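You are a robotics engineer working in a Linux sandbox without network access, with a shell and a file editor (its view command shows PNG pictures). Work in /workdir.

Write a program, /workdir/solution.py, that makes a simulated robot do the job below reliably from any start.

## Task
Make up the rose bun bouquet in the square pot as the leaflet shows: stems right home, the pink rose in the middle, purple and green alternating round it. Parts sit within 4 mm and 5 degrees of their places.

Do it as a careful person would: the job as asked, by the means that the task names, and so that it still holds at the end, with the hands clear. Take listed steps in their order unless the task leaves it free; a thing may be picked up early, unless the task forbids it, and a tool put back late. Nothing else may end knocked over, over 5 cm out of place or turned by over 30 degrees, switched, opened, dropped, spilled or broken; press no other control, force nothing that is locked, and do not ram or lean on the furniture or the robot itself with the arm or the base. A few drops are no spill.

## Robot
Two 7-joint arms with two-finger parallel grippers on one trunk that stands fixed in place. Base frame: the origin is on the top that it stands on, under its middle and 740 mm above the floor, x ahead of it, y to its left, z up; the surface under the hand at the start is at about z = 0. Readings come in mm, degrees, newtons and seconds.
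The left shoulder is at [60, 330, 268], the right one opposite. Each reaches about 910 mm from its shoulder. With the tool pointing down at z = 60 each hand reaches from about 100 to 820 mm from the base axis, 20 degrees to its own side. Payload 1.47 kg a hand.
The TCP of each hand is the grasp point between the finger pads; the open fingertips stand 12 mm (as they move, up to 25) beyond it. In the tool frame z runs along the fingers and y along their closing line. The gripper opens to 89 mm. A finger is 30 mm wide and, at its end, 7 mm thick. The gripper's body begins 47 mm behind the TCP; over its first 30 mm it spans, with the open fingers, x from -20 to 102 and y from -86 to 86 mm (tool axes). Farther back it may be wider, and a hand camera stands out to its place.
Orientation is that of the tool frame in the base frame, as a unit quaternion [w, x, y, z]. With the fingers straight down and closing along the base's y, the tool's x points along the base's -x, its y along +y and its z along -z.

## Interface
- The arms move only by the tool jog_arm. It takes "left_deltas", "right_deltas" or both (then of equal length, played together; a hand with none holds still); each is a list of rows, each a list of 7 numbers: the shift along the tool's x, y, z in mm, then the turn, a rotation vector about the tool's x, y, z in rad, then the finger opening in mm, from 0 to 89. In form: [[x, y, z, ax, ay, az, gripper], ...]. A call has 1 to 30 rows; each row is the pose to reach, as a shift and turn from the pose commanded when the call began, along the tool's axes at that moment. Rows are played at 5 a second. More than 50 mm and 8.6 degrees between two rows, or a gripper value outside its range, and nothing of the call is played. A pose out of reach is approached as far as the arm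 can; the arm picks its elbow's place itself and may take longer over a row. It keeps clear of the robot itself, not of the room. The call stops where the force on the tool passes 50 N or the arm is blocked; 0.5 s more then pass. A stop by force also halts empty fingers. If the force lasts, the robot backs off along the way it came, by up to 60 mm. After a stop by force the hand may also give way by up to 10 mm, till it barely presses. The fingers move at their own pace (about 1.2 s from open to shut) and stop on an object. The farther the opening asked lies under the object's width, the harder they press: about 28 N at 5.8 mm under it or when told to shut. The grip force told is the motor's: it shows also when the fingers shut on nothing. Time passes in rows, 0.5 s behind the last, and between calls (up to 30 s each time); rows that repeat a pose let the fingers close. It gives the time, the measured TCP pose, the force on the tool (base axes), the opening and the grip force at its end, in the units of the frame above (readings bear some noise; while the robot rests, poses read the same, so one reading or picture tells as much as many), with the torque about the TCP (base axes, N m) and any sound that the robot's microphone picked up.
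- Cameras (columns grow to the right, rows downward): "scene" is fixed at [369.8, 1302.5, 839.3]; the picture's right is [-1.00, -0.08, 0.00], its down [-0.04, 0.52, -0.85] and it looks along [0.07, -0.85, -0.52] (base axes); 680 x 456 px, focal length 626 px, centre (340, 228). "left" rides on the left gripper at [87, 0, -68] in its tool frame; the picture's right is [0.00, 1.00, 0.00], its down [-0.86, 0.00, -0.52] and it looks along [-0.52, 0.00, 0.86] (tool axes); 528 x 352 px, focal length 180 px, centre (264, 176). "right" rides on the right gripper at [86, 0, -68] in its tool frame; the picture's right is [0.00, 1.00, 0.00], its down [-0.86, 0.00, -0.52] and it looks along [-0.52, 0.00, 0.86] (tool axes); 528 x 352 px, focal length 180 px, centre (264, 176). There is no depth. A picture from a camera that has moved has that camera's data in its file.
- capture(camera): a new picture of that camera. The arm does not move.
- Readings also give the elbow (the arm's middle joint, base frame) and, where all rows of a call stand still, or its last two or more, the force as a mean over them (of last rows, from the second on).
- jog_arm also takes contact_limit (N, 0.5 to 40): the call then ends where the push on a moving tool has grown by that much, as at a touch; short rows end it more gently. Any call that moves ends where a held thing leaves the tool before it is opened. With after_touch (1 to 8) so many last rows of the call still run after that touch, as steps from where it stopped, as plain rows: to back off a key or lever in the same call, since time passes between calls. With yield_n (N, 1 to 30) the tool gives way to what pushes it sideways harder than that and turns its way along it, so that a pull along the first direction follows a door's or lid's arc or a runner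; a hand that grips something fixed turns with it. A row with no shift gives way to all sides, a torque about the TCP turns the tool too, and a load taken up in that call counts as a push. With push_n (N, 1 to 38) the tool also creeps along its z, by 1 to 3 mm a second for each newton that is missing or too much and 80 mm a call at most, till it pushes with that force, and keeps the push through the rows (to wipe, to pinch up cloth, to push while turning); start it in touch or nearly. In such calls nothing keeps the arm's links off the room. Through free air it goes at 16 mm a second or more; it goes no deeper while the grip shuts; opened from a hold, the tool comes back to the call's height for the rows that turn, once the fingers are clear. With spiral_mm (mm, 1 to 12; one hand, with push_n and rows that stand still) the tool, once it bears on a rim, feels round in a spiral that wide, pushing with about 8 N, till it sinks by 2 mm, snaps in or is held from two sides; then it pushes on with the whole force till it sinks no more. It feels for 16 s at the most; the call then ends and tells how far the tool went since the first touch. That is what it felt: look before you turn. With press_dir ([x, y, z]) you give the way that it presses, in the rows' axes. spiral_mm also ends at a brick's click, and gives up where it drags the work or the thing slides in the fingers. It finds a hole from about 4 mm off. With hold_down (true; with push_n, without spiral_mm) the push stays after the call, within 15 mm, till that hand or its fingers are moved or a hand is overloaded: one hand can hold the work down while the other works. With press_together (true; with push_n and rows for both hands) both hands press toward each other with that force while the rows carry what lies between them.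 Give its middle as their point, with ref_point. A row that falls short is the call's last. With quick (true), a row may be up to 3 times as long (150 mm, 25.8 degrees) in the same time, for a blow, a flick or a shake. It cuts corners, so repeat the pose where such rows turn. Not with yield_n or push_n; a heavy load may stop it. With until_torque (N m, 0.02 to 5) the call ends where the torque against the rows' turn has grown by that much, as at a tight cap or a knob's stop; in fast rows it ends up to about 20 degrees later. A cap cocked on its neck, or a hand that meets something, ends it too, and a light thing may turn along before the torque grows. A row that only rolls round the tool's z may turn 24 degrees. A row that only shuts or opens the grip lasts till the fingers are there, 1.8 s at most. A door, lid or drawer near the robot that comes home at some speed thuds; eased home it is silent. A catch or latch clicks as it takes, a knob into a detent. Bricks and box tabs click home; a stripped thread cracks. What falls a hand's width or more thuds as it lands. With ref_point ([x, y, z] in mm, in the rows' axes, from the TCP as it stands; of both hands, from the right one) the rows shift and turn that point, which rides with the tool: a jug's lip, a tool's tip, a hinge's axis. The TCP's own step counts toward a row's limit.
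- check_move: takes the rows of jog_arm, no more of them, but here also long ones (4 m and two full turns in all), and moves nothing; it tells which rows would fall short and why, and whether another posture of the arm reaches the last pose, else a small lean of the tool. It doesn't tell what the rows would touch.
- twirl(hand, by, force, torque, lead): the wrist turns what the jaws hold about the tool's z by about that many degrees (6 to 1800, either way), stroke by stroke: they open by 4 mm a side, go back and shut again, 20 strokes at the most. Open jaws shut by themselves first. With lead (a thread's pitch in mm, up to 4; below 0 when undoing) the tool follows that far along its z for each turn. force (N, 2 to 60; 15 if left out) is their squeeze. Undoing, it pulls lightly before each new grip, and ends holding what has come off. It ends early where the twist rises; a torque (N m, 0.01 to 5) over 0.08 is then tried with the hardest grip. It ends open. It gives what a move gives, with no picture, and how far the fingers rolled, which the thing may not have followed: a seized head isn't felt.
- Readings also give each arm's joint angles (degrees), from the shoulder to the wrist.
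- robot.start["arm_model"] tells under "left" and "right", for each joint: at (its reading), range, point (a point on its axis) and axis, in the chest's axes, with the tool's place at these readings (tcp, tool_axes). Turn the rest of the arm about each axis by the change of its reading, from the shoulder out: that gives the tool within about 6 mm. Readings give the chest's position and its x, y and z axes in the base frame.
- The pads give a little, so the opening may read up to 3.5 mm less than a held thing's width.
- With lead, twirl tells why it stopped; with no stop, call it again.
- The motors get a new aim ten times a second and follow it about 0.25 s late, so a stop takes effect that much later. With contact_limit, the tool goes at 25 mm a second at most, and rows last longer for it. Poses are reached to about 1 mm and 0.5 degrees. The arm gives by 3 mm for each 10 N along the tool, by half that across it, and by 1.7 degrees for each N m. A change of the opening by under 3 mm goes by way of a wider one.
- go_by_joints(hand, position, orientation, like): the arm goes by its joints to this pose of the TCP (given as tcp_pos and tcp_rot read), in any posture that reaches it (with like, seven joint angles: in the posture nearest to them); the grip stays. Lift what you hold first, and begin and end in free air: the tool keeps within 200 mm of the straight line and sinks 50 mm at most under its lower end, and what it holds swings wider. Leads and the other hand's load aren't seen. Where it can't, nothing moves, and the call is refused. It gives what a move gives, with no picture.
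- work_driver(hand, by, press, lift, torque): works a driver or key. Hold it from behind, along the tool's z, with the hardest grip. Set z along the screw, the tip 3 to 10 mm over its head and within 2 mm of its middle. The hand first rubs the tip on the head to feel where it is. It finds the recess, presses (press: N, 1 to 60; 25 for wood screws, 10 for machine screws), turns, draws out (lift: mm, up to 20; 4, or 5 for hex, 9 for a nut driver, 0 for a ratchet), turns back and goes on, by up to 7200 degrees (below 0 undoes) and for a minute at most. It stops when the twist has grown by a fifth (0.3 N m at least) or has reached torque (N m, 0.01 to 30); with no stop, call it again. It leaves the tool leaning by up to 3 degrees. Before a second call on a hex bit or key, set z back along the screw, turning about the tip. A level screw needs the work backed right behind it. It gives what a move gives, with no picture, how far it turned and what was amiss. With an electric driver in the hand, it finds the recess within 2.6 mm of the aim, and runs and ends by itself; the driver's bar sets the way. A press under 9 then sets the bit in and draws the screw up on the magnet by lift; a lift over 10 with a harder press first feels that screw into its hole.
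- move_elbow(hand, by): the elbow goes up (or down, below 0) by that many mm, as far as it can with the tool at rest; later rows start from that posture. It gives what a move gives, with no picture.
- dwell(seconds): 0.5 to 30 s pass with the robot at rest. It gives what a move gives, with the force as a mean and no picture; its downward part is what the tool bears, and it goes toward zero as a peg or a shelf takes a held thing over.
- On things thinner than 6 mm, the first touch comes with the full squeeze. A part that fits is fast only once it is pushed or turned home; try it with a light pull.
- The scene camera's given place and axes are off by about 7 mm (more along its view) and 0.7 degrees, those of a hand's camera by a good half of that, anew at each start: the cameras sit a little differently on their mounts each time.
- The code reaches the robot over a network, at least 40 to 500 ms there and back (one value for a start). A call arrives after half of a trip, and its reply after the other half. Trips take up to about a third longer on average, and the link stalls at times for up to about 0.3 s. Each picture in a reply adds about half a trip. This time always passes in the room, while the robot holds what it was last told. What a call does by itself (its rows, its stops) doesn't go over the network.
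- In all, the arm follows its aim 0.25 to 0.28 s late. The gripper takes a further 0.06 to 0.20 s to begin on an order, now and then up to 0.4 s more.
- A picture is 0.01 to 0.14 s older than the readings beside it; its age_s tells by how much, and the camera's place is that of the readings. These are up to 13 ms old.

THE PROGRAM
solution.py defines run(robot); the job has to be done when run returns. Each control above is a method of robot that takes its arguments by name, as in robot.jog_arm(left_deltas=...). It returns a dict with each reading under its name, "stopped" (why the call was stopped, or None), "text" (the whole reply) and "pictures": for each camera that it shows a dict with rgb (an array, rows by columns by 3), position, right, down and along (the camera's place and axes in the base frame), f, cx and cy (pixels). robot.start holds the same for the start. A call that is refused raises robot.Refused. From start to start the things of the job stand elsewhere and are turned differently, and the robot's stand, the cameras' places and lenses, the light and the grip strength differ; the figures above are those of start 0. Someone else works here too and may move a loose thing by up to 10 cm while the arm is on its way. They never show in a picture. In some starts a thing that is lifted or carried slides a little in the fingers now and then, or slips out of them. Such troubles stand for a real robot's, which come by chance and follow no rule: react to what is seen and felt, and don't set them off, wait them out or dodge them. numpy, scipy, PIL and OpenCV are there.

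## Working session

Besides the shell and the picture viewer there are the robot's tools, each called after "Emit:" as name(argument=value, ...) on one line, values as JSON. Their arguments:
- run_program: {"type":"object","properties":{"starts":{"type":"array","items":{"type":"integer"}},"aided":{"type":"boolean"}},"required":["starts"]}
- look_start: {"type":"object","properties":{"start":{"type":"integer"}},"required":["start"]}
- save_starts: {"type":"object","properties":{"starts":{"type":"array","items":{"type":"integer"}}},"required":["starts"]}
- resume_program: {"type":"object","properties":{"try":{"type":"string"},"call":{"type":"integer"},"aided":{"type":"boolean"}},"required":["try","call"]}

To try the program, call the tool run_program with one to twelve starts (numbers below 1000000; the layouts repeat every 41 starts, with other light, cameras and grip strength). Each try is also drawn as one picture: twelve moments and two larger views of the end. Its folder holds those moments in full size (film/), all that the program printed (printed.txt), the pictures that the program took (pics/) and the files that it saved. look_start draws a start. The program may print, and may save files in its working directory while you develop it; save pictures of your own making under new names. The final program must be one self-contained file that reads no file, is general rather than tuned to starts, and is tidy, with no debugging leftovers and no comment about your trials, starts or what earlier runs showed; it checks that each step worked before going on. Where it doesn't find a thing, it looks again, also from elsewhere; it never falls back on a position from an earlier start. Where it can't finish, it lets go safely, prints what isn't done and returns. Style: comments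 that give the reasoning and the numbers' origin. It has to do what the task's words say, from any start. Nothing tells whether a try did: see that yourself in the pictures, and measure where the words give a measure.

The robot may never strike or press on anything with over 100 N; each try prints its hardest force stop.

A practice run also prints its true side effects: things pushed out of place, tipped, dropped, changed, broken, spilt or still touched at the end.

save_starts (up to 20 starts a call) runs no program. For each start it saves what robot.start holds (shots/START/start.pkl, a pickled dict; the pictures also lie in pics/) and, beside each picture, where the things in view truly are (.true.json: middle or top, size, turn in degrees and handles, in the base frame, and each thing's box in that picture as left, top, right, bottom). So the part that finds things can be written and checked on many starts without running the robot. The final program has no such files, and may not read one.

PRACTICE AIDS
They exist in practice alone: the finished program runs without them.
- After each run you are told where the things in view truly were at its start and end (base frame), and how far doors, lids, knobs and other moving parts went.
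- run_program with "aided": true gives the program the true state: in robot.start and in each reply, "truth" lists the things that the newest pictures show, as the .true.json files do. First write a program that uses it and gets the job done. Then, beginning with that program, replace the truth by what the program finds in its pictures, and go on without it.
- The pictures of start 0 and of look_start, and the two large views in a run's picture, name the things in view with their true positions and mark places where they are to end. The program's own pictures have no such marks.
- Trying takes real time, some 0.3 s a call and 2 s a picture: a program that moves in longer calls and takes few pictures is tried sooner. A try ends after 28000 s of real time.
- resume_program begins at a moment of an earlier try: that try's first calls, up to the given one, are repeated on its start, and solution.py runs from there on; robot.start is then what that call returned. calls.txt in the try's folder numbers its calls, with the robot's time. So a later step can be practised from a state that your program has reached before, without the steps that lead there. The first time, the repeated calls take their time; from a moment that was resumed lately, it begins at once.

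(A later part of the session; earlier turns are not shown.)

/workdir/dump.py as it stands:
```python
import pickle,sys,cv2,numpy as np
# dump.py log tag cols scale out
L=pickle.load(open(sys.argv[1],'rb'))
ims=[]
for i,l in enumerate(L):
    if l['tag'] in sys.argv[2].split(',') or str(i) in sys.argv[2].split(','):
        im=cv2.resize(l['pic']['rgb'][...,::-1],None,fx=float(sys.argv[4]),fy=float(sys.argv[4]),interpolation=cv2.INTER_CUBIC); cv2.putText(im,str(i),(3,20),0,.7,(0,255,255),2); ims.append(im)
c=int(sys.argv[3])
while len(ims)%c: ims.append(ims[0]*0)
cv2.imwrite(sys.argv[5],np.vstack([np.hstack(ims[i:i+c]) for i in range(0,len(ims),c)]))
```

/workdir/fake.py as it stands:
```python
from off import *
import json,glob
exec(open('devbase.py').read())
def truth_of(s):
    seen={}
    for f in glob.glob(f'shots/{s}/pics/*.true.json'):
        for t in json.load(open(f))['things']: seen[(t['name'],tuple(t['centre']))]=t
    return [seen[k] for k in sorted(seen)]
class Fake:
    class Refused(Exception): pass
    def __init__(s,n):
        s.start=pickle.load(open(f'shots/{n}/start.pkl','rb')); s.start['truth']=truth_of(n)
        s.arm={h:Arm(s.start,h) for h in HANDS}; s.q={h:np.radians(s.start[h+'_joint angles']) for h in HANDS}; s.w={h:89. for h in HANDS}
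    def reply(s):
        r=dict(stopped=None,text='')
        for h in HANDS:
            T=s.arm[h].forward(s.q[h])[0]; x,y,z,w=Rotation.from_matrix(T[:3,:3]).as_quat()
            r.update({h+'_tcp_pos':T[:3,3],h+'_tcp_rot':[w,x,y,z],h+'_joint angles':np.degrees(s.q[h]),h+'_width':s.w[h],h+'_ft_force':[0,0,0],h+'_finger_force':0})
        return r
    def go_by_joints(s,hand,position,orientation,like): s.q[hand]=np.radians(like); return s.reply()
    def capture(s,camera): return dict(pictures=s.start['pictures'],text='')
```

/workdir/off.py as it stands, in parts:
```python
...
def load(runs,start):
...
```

Emit:
run_program(starts=[26], aided=true)

```text
start 26: the program ran to its end; ended at 76 s after 63 calls; force stops 0; side effects: none; picture: runs/007_start26/film.png
truly, at the start (base frame, mm): square gift pot middle [264.0, 85.0, 44.0], turned -51.0 degrees; stem holder middle [278.0, 321.0, 82.0], turned 163.0 degrees; pink steamed rose middle [399.0, -222.0, 29.0], turned -93.0 degrees; cupped stem middle [503.0, 478.0, 15.0], turned 19.0 degrees; purple steamed rose middle [137.0, -27.0, 21.0], turned 33.0 degrees; cupped stem middle [572.0, 166.0, 15.0], turned -160.0 degrees; green steamed rose middle [347.0, -294.0, 29.0], turned -23.0 degrees; cupped stem middle [454.0, 261.0, 66.0], turned -91.0 degrees; purple steamed rose middle [450.0, -150.0, 29.0], turned 47.0 degrees; cupped stem middle [452.0, 179.0, 66.0], turned -91.0 degrees; green steamed rose middle [441.0, -299.0, 29.0], turned 117.0 degrees; bun board middle [399.0, -222.0, 4.0], turned -93.0 degrees; leaflet middle [652.0, -165.0, 133.0], turned -84.0 degrees
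truly, at the end (base frame, mm): square gift pot middle [264.0, 85.0, 44.0], turned -51.0 degrees; stem holder middle [264.0, 86.0, 128.0], turned 129.0 degrees; pink steamed rose middle [399.0, -222.0, 29.0], turned -93.0 degrees; purple steamed rose middle [137.0, -27.0, 21.0], turned 33.0 degrees; cupped stem middle [572.0, 166.0, 15.0], turned -160.0 degrees; green steamed rose middle [347.0, -294.0, 29.0], turned -23.0 degrees; cupped stem middle [454.0, 261.0, 66.0], turned -91.0 degrees; purple steamed rose middle [450.0, -150.0, 29.0], turned 47.0 degrees; cupped stem middle [268.0, 127.0, 114.0], turned -161.0 degrees; green steamed rose middle [441.0, -299.0, 29.0], turned 117.0 degrees; stem rack middle [455.0, 305.0, 20.0], turned -91.0 degrees
3.9 27.2  
   jog_arm left [271.5, 161.7, 189.6] F [0.2, 0.4, 0.4] w 53.9 27.1 {'contact_limit': 6} 
   dwell right [300.0, -479.7, 400.2] F [0.4, -0.4, 0.3] w 88.9 0.1 {'seconds': 0.5} 
4 None [ 0.49 -0.14 -4.47] [-0.71 -0.57  0.02]
   jog_arm left [271.5, 159.2, 187.3] F [0.5, 0.3, 0.5] w 53.9 26.9 {'contact_limit': 6} 
   dwell right [300.0, -479.7, 400.2] F [-0.5, 0.2, -0.2] w 88.9 0.0 {'seconds': 0.5} 
8 None [-1.24  0.14 -7.56] [ 0.51 -0.66 -0.  ]
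   jog_arm left [271.8, 158.1, 181.0] F [-0.3, -0.1, -0.2] w 53.9 27.2 {'contact_limit': 6} 
   dwell right [300.0, -479.7, 400.2] F [-0.5, 0.2, 0.5] w 88.9 0.1 {'seconds': 0.5} 
14 None [  1.1   -0.65 -13.78] [ 0.25  1.09 -0.87]
   jog_arm left [270.7, 154.8, 176.1] F [0.7, 0.2, 1.8] w 53.9 27.5 {'contact_limit': 6} 
   dwell right [300.0, -479.7, 400.2] F [-0.1, 0.1, -0.5] w 88.9 0.1 {'seconds': 0.5} 
20 None [  0.09  -0.37 -19.61] [-1.05 -0.08  0.43]
   jog_arm left [271.2, 153.2, 170.8] F [-1.1, -0.8, 3.8] w 53.9 27.7 {'contact_limit': 6} 
   dwell right [300.0, -479.7, 400.2] F [0.0, -0.5, 0.5] w 88.9 0.0 {'seconds': 0.5} 
26 None [ -0.16  -0.14 -25.09] [-2.17 -0.55  3.97]
   jog_arm left [270.7, 152.7, 171.0] F [-0.4, -1.0, 1.8] w 53.9 27.3 {'contact_limit': 6} ["stopped in row 3 (left hand): the force on the tool changed by as much as was asked; the commanded pose now lies on the row's line, as far along as the tool got"]
   dwell right [300.0, -479.7, 400.2] F [0.5, 0.2, 0.6] w 88.9 0.1 {'seconds': 0.5} 
30 stopped in row 3 (left hand): the force on the tool changed by as much as was asked; the commanded pose now lies on the row's line, as far along as the tool got [ -0.75   0.24 -25.12] [-1.09  0.19  2.25]
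     T cupped stem [572.0, 166.0, 15.0] -160.0 78
     T cupped stem [454.0, 261.0, 66.0] -91.0 1
     T cupped stem [268.0, 128.0, 114.0] -159.0 23
   jog_arm left [270.9, 152.8, 170.7] F [0.4, 1.3, 8.1] w 53.9 27.3 {'push_n': 8} 
8 None [ -0.68  -0.13 -25.35] [-1.94 -0.27  7.98]
   jog_arm left [271.6, 152.7, 170.3] F [-0.5, 2.8, 14.3] w 53.9 27.0 {'push_n': 15} 
15 None [ -0.71  -1.01 -25.73] [-3.07  0.78 14.23]
   jog_arm left [271.6, 152.9, 170.8] F [0.1, -0.4, -0.3] w 66.7 0.1  
   jog_arm left [272.5, 178.1, 229.0] F [0.1, 0.1, 0.3] w 66.7 0.1  
     T square gift pot [264.0, 85.0, 44.0] -51.0 0
     T stem holder [264.0, 86.0, 128.0] 129.0 0
     T cupped stem [572.0, 166.0, 15.0] -160.0 78
     T cupped stem [454.0, 261.0, 66.0] -91.0 1
     T cupped stem [268.0, 127.0, 114.0] -161.0 22
```

```bash
cd /workdir; head -c 7000 runs/007_start26/printed.txt | cut -c1-260; python3 dump.py runs/007_start26/log.pkl 0,1,3,4,7,8,9,11,12,14,15,16 3 1.2 v/a.png
```

```text
   jog_arm left [277.6, 320.7, 167.9] F [0.7, 0.2, 0.3] w 88.7 0.1  
   jog_arm left [277.5, 320.6, 167.9] F [0.3, -1.1, -0.4] w 54.6 1.3  
   jog_arm left [277.6, 320.6, 167.9] F [-0.2, -0.8, 0.5] w 54.6 7.1  
   jog_arm left [277.6, 320.6, 168.0] F [0.1, 0.2, -0.2] w 54.6 15.9  
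   jog_arm left [277.7, 320.6, 168.0] F [-0.1, 0.7, 0.3] w 54.6 27.7  
   jog_arm left [277.6, 320.6, 168.0] F [0.2, 0.2, 0.6] w 54.6 26.6  
   jog_arm left [279.0, 321.1, 287.6] F [-0.2, 1.1, -1.4] w 54.6 27.1  
   dwell right [300.0, -479.7, 400.2] F [0.3, 0.1, 0.3] w 88.9 0.0 {'seconds': 1} 
inhand 0.7268518518518519 157 [[ 1.   -0.01  0.   -0.4 ]
 [ 0.01  1.   -0.   -0.65]
 [-0.    0.    1.   -0.74]
 [ 0.    0.    0.    1.  ]]
   jog_arm left [262.8, 84.2, 286.4] F [0.4, -0.1, -0.9] w 54.6 27.1  
   jog_arm left [263.8, 86.3, 256.7] F [-0.4, 0.1, -1.6] w 54.6 27.0  
   jog_arm left [263.7, 85.5, 214.0] F [0.8, 0.7, -0.2] w 54.6 27.4 {'contact_limit': 5} ["stopped in row 13 (left hand): the force on the tool changed by as much as was asked; the commanded pose now lies on the row's line, as far along as the tool got"]
stopped in row 13 (left hand): the force on the tool changed by as much as was asked; the commanded pose now lies on the row's line, as far along as the tool got
z 6.900000000000006
   jog_arm left [263.9, 84.7, 213.9] F [0.7, 0.2, -0.5] w 75.2 0.0  
   jog_arm left [263.6, 86.1, 303.8] F [-0.2, -0.3, -0.2] w 75.2 0.1  
     T square gift pot [264.0, 85.0, 44.0] -51.0 0
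     T stem holder [264.0, 86.0, 128.0] 129.0 0
1.0 75 [449.39 180.12 122.98]
   jog_arm left [449.2, 179.7, 127.7] F [0.1, 0.6, -0.2] w 75.2 0.0  
   jog_arm left [449.2, 179.9, 128.0] F [-0.8, 0.8, -0.2] w 53.9 27.5  
   jog_arm left [448.6, 181.2, 256.9] F [-0.7, 0.0, -1.1] w 53.9 27.6  
   dwell right [300.0, -479.7, 400.2] F [0.4, -0.4, 0.0] w 88.9 0.0 {'seconds': 1} 
inhand 0.9590163934426229 117 [[  1.    -0.     0.04  -4.37]
 [  0.    -1.    -0.01   0.55]
 [  0.04   0.01  -1.   119.68]
 [  0.     0.     0.     1.  ]]
[[  0.09  -0.99   0.04 266.74]
 [  0.92   0.1    0.39 116.14]
 [ -0.39  -0.     0.92  83.8 ]
 [  0.     0.     0.     1.  ]]
   jog_arm left [271.5, 169.0, 209.1] F [0.0, 0.6, -0.2] w 53.9 27.6  
   jog_arm left [271.8, 163.8, 196.4] F [-0.3, 0.1, -0.7] w 53.9 27.2  
   jog_arm left [271.5, 161.7, 189.6] F [0.2, 0.4, 0.4] w 53.9 27.1 {'contact_limit': 6} 
   dwell right [300.0, -479.7, 400.2] F [0.4, -0.4, 0.3] w 88.9 0.1 {'seconds': 0.5} 
4 None [ 0.49 -0.14 -4.47] [-0.71 -0.57  0.02]
   jog_arm left [271.5, 159.2, 187.3] F [0.5, 0.3, 0.5] w 53.9 26.9 {'contact_limit': 6} 
   dwell right [300.0, -479.7, 400.2] F [-0.5, 0.2, -0.2] w 88.9 0.0 {'seconds': 0.5} 
8 None [-1.24  0.14 -7.56] [ 0.51 -0.66 -0.  ]
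   jog_arm left [271.8, 158.1, 181.0] F [-0.3, -0.1, -0.2] w 53.9 27.2 {'contact_limit': 6} 
   dwell right [300.0, -479.7, 400.2] F [-0.5, 0.2, 0.5] w 88.9 0.1 {'seconds': 0.5} 
14 None [  1.1   -0.65 -13.78] [ 0.25  1.09 -0.87]
   jog_arm left [270.7, 154.8, 176.1] F [0.7, 0.2, 1.8] w 53.9 27.5 {'contact_limit': 6} 
   dwell right [300.0, -479.7, 400.2] F [-0.1, 0.1, -0.5] w 88.9 0.1 {'seconds': 0.5} 
20 None [  0.09  -0.37 -19.61] [-1.05 -0.08  0.43]
   jog_arm left [271.2, 153.2, 170.8] F [-1.1, -0.8, 3.8] w 53.9 27.7 {'contact_limit': 6} 
   dwell right [300.0, -479.7, 400.2] F [0.0, -0.5, 0.5] w 88.9 0.0 {'seconds': 0.5} 
26 None [ -0.16  -0.14 -25.09] [-2.17 -0.55  3.97]
   jog_arm left [270.7, 152.7, 171.0] F [-0.4, -1.0, 1.8] w 53.9 27.3 {'contact_limit': 6} ["stopped in row 3 (left hand): the force on the tool changed by as much as was asked; the commanded pose now lies on the row's line, as far along as the tool got"]
   dwell right [300.0, -479.7, 400.2] F [0.5, 0.2, 0.6] w 88.9 0.1 {'seconds': 0.5} 
30 stopped in row 3 (left hand): the force on the tool changed by as much as was asked; the commanded pose now lies on the row's line, as far along as the tool got [ -0.75   0.24 -25.12] [-1.09  0.19  2.25]
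     T cupped stem [572.0, 166.0, 15.0] -160.0 78
     T cupped stem [454.0, 261.0, 66.0] -91.0 1
     T cupped stem [268.0, 128.0, 114.0] -159.0 23
   jog_arm left [270.9, 152.8, 170.7] F [0.4, 1.3, 8.1] w 53.9 27.3 {'push_n': 8} 
8 None [ -0.68  -0.13 -25.35] [-1.94 -0.27  7.98]
   jog_arm left [271.6, 152.7, 170.3] F [-0.5, 2.8, 14.3] w 53.9 27.0 {'push_n': 15} 
15 None [ -0.71  -1.01 -25.73] [-3.07  0.78 14.23]
   jog_arm left [271.6, 152.9, 170.8] F [0.1, -0.4, -0.3] w 66.7 0.1  
   jog_arm left [272.5, 178.1, 229.0] F [0.1, 0.1, 0.3] w 66.7 0.1  
     T square gift pot [264.0, 85.0, 44.0] -51.0 0
     T stem holder [264.0, 86.0, 128.0] 129.0 0
     T cupped stem [572.0, 166.0, 15.0] -160.0 78
     T cupped stem [454.0, 261.0, 66.0] -91.0 1
     T cupped stem [268.0, 127.0, 114.0] -161.0 22Traceback (most recent call last):
  File "/workdir/dump.py", line 10, in <module>
    cv2.imwrite(sys.argv[5],np.vstack([np.hstack(ims[i:i+c]) for i in range(0,len(ims),c)]))
                                       ~~~~~~~~~^^^^^^^^^^^^
    return _nx.concatenate(arrs, 1, dtype=dtype, casting=casting)
           ~~~~~~~~~~~~~~~^^^^^^^^^^^^^^^^^^^^^^^^^^^^^^^^^^^^^^^
ValueError: all the input array dimensions except for the concatenation axis must match exactly, but along dimension 0, the array at index 0 has size 422 and the array at index 2 has size 547
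```

View /workdir/v/a.png

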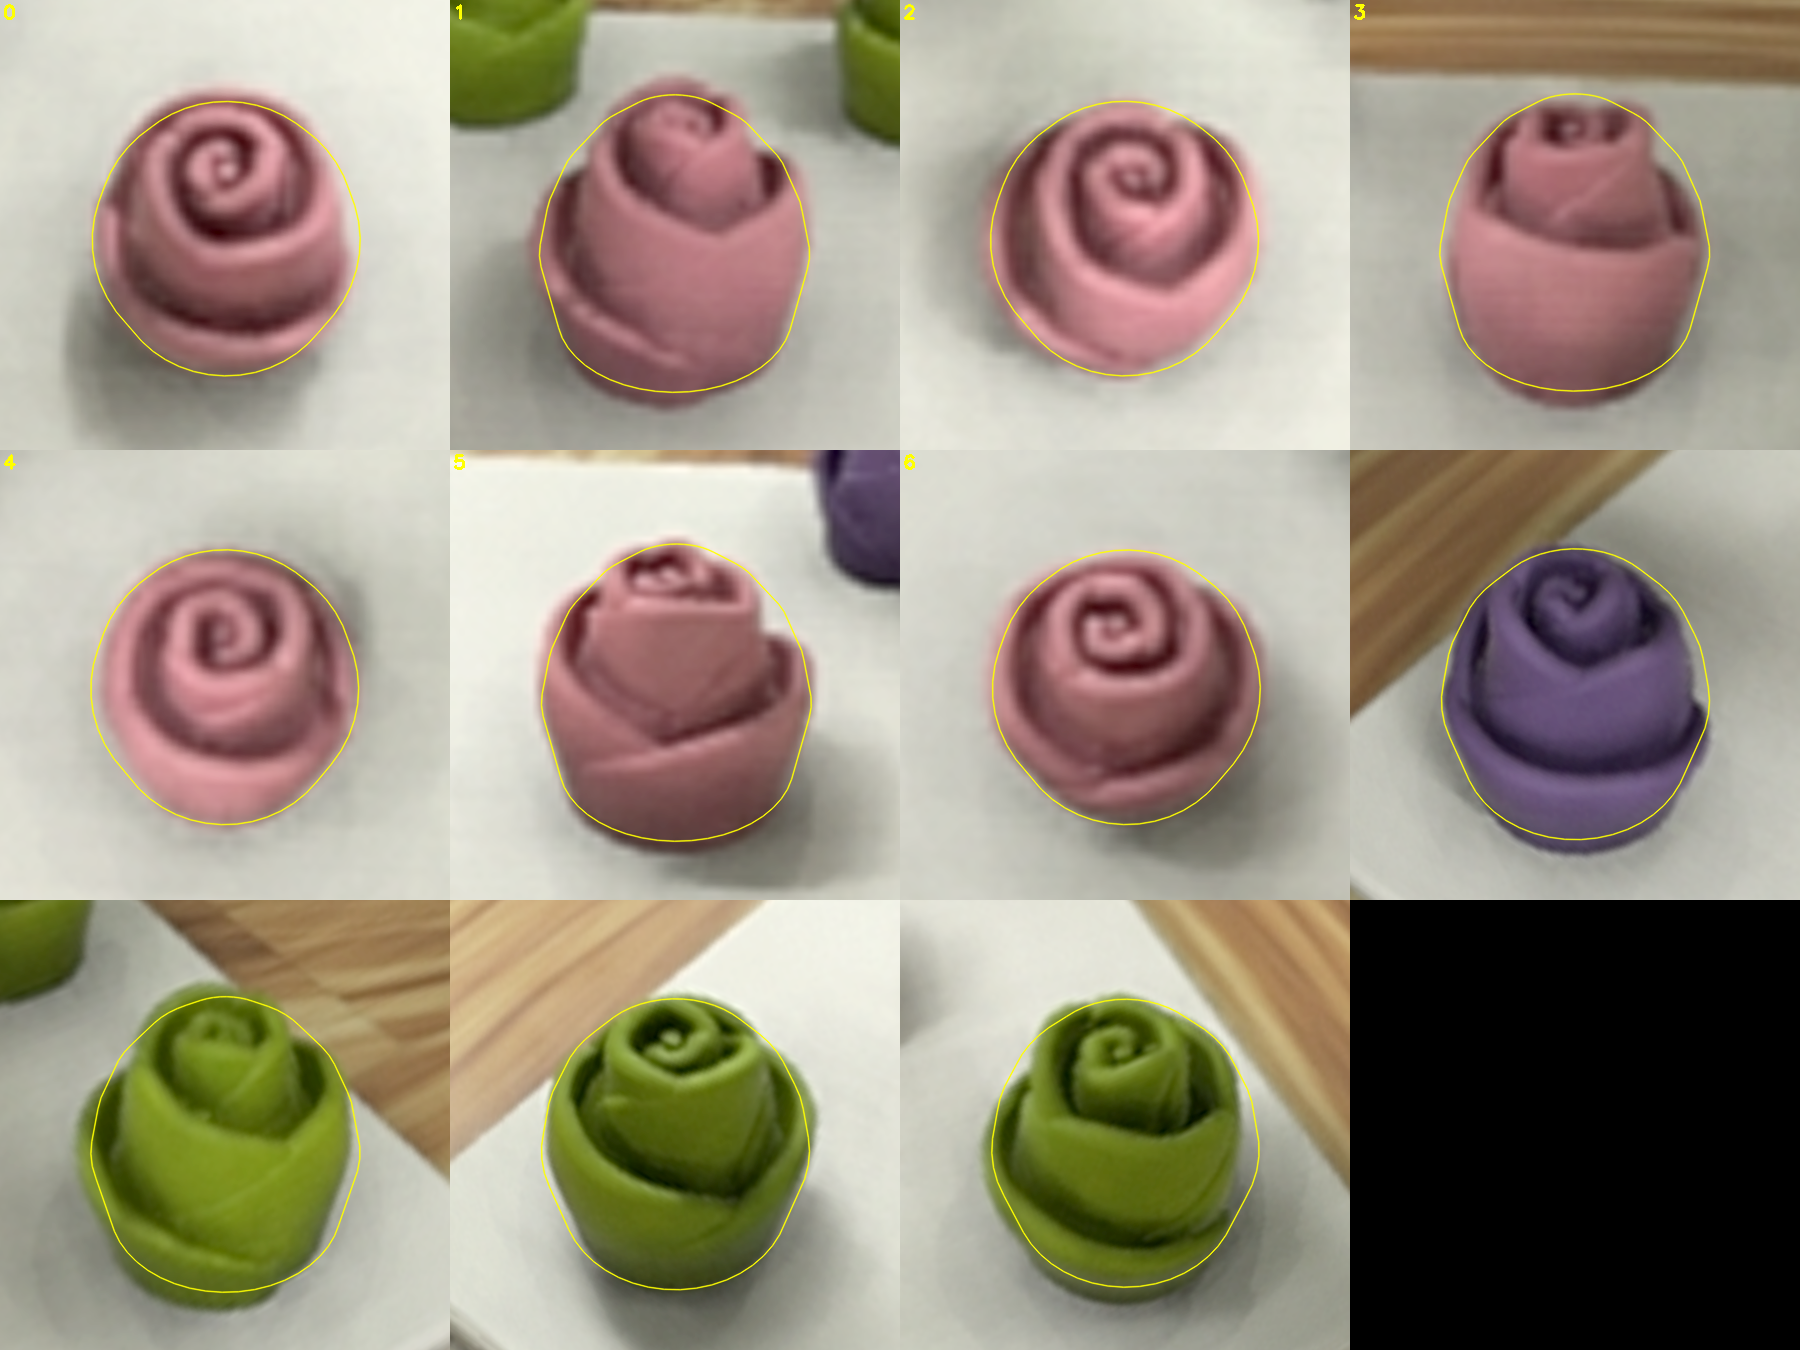

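```bash
cd /workdir; sed -i 's/im=cv2.resize(l\[.pic.\]\[.rgb.\]\[...,::-1\],None,fx=float(sys.argv\[4\]),fy=float(sys.argv\[4\]),/im=cv2.resize(l["pic"]["rgb"][...,::-1],(int(528*float(sys.argv[4])),int(352*float(sys.argv[4]))),/' dump.py; python3 dump.py runs/007_start26/log.pkl 0,1,3,4,7,8,9,10,14 3 1.1 v/a.png
```

```text
(no output)
```

View /workdir/v/a.png

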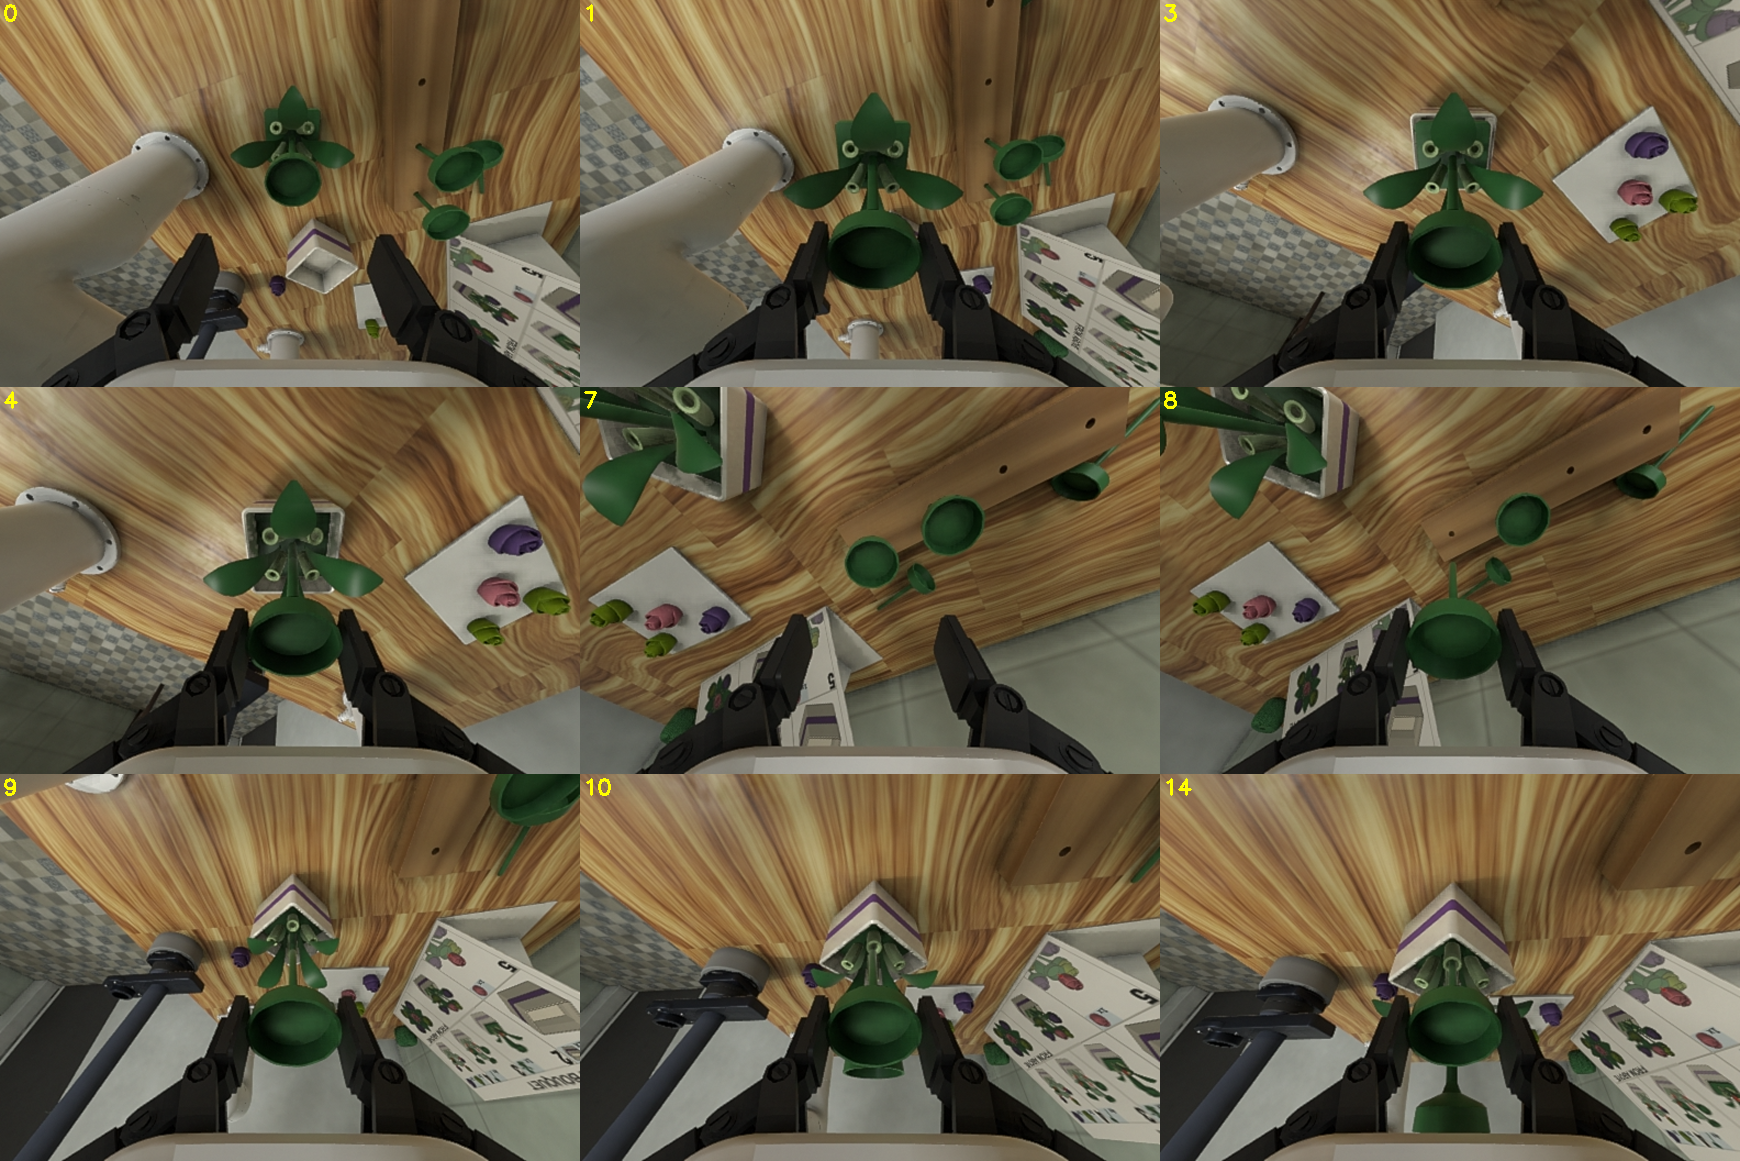

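```bash
cd /workdir; cat > t1.py <<'E'
from fake import *
for s in range(30):
    S=pickle.load(open(f'shots/{s}/start.pkl','rb')); t=truth_of(s)
    g=lambda n:[(x['centre'][:2],x['yaw']) for x in t if n in x['name']]
    print(s,np.round(S['left_tcp_pos']),np.round(S['right_tcp_pos']),S['left_tcp_rot'][1],'leaf',g('leaflet'),'pot',g('pot'),len(t))
print(S['arm_model']['left']['range'])
E
python3 t1.py; cat ortho.py; python3 ortho.py 0 2 5 9 11 18
```

```text
0 [430. 172. 306.] [ 376. -108.  366.] 0.0 leaf [([437.0, -232.0], -127.0)] pot [([346.0, 177.0], 163.0)] 14
1 [368. 281. 346.] [ 447. -119.  268.] 0.0 leaf [([482.0, -260.0], -137.0)] pot [([414.0, 241.0], -35.0)] 14
2 [318. -39. 372.] [ 393. -518.  288.] 0.0 leaf [] pot [([364.0, -281.0], 107.0)] 13
3 [451. 466. 336.] [460.  48. 271.] 0.0 leaf [([641.0, -5.0], -98.0)] pot [([213.0, 239.0], -127.0)] 14
4 [356. 163. 326.] [ 370. -128.  360.] 0.0 leaf [([425.0, -313.0], -132.0)] pot [([405.0, 235.0], 151.0)] 14
5 [413. 208. 270.] [ 418. -199.  270.] 0.0 leaf [([727.0, 341.0], -1.0)] pot [([418.0, -30.0], -74.0)] 14
6 [359. 292. 335.] [380. -95. 323.] 0.0 leaf [([510.0, -181.0], -135.0)] pot [([419.0, 253.0], 49.0)] 13
7 [187. 710. 276.] [459.  56. 266.] 0.0 leaf [([555.0, 43.0], -99.0)] pot [([280.0, 323.0], -80.0)] 15
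8 [372. 275. 302.] [386. -63. 314.] 0.0 leaf [([489.0, -214.0], -138.0)] pot [([377.0, 209.0], -143.0)] 14
9 [383. 521. 352.] [463.   1. 290.] 0.0 leaf [([403.0, 645.0], 40.0)] pot [([384.0, 242.0], -43.0)] 14
10 [403. 227. 313.] [382. -84. 317.] 0.0 leaf [([452.0, -249.0], -132.0)] pot [([378.0, 188.0], 82.0)] 14
11 [421. 191. 294.] [ 444. -210.  265.] 0.0 leaf [([685.0, 377.0], -2.0)] pot [([399.0, 11.0], 66.0)] 14
12 [348. 179. 360.] [ 464. -168.  277.] 0.0 leaf [([439.0, -258.0], -135.0)] pot [([354.0, 159.0], 133.0)] 13
13 [435. 425. 296.] [462. -17. 371.] 0.0 leaf [([508.0, -163.0], -133.0)] pot [([395.0, 376.0], 35.0)] 14
14 [416. 203. 295.] [ 359. -156.  364.] 0.0 leaf [([561.0, -203.0], -137.0)] pot [([400.0, 181.0], 133.0)] 14
15 [359. 156. 347.] [ 430. -170.  284.] 0.0 leaf [([463.0, -273.0], -137.0)] pot [([396.0, 127.0], -1.0)] 13
16 [321. 634. 319.] [ 369. -131.  343.] 0.0 leaf [([509.0, -232.0], -137.0)] pot [([482.0, 196.0], 36.0)] 14
17 [187. 710. 366.] [390.  39. 353.] 0.0 leaf [([555.0, 42.0], -97.0)] pot [([232.0, 331.0], -68.0)] 14
18 [362. 529. 347.] [387.  61. 347.] 0.0 leaf [([369.0, 715.0], 38.0)] pot [([373.0, 229.0], 106.0)] 14
19 [388. 252. 281.] [381. -88. 307.] 0.0 leaf [([406.0, -290.0], -132.0)] pot [([399.0, 161.0], -150.0)] 14
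20 [395. 241. 332.] [384. -75. 350.] 0.0 leaf [([469.0, -298.0], -136.0)] pot [([326.0, 204.0], 141.0)] 14
21 [407. 221. 357.] [380. -93. 289.] 0.0 leaf [([539.0, -217.0], -134.0)] pot [([457.0, 187.0], -130.0)] 14
22 [301. 650. 361.] [317. -46. 370.] 0.0 leaf [([429.0, -237.0], -126.0)] pot [([382.0, 196.0], -127.0)] 13
23 [360. 154. 356.] [381. -90. 296.] 0.0 leaf [([399.0, -297.0], -133.0)] pot [([368.0, 180.0], -148.0)] 14
24 [360. 595. 371.] [ 415. -204.  298.] 0.0 leaf [([513.0, -243.0], -133.0)] pot [([409.0, 149.0], -154.0)] 14
25 [462. 423. 302.] [463.   6. 281.] 0.0 leaf [([491.0, -242.0], -131.0)] pot [([452.0, 230.0], -11.0)] 14
26 [319.  30. 371.] [ 348. -305.  340.] 0.0 leaf [([652.0, -165.0], -84.0)] pot [([264.0, 85.0], -51.0)] 13
27 [346. 183. 361.] [458. -65. 264.] 0.0 leaf [([496.0, -230.0], -135.0)] pot [([549.0, 278.0], -137.0)] 13
28 [450. 108. 273.] [ 334. -204.  357.] 0.0 leaf [([444.0, -267.0], -137.0)] pot [([427.0, 99.0], -177.0)] 14
29 [365. 285. 338.] [385. -71. 296.] 0.0 leaf [([508.0, -186.0], -136.0)] pot [([405.0, 250.0], -56.0)] 13
[[-175.0, 175.0], [-116.0, 118.0], [-175.0, 175.0], [-3.0, 181.0], [-175.0, 175.0], [-95.0, 178.0], [-175.0, 175.0]]
import pickle,cv2,numpy as np,json,glob,sys
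def proj(p,X):
    d=X-p['position']; z=d@p['along']
    return (d@p['right'])/z*p['f']+p['cx'],(d@p['down'])/z*p['f']+p['cy'],z
ims=[]
for s in map(int,sys.argv[1:]):
    st=pickle.load(open(f'shots/{s}/start.pkl','rb'))
    xs=np.arange(1300,-500,-4.);ys=np.arange(1000,-1000,-4.)
    X=np.stack([*np.meshgrid(xs,ys,indexing='ij'),np.zeros((len(xs),len(ys)))],-1)
    out=np.zeros(X.shape,np.uint8)
    for c in ('right','left','scene'):
        p=st['pictures'][c];u,v,z=proj(p,X)
        im=cv2.remap(p['rgb'],u.astype('f4'),v.astype('f4'),cv2.INTER_LINEAR)
        ok=(z>0)&(u>0)&(v>0)&(u<p['rgb'].shape[1]-1)&(v<p['rgb'].shape[0]-1)
        out[ok]=im[ok]
    out=out[...,::-1].copy()
    def px(x,y): return int((1000-y)/4),int((1300-x)/4)
    for y in(330,-330): cv2.circle(out,px(60,y),16,(255,0,0),2); cv2.circle(out,px(60,y),181,(255,0,0),1)
    cv2.circle(out,px(0,0),5,(255,0,0),2)
    for h in('left','right'): cv2.circle(out,px(*st[h+'_tcp_pos'][:2]),5,(0,0,255),2);cv2.circle(out,px(*st[h+'_elbow'][:2]),5,(0,255,255),2)
    cv2.putText(out,str(s),(5,25),0,1,(0,255,255),2)
    ims.append(out)
while len(ims)%4: ims.append(ims[0]*0)
cv2.imwrite('v/a.png',np.vstack([np.hstack(ims[i:i+4]) for i in range(0,len(ims),4)]))
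```

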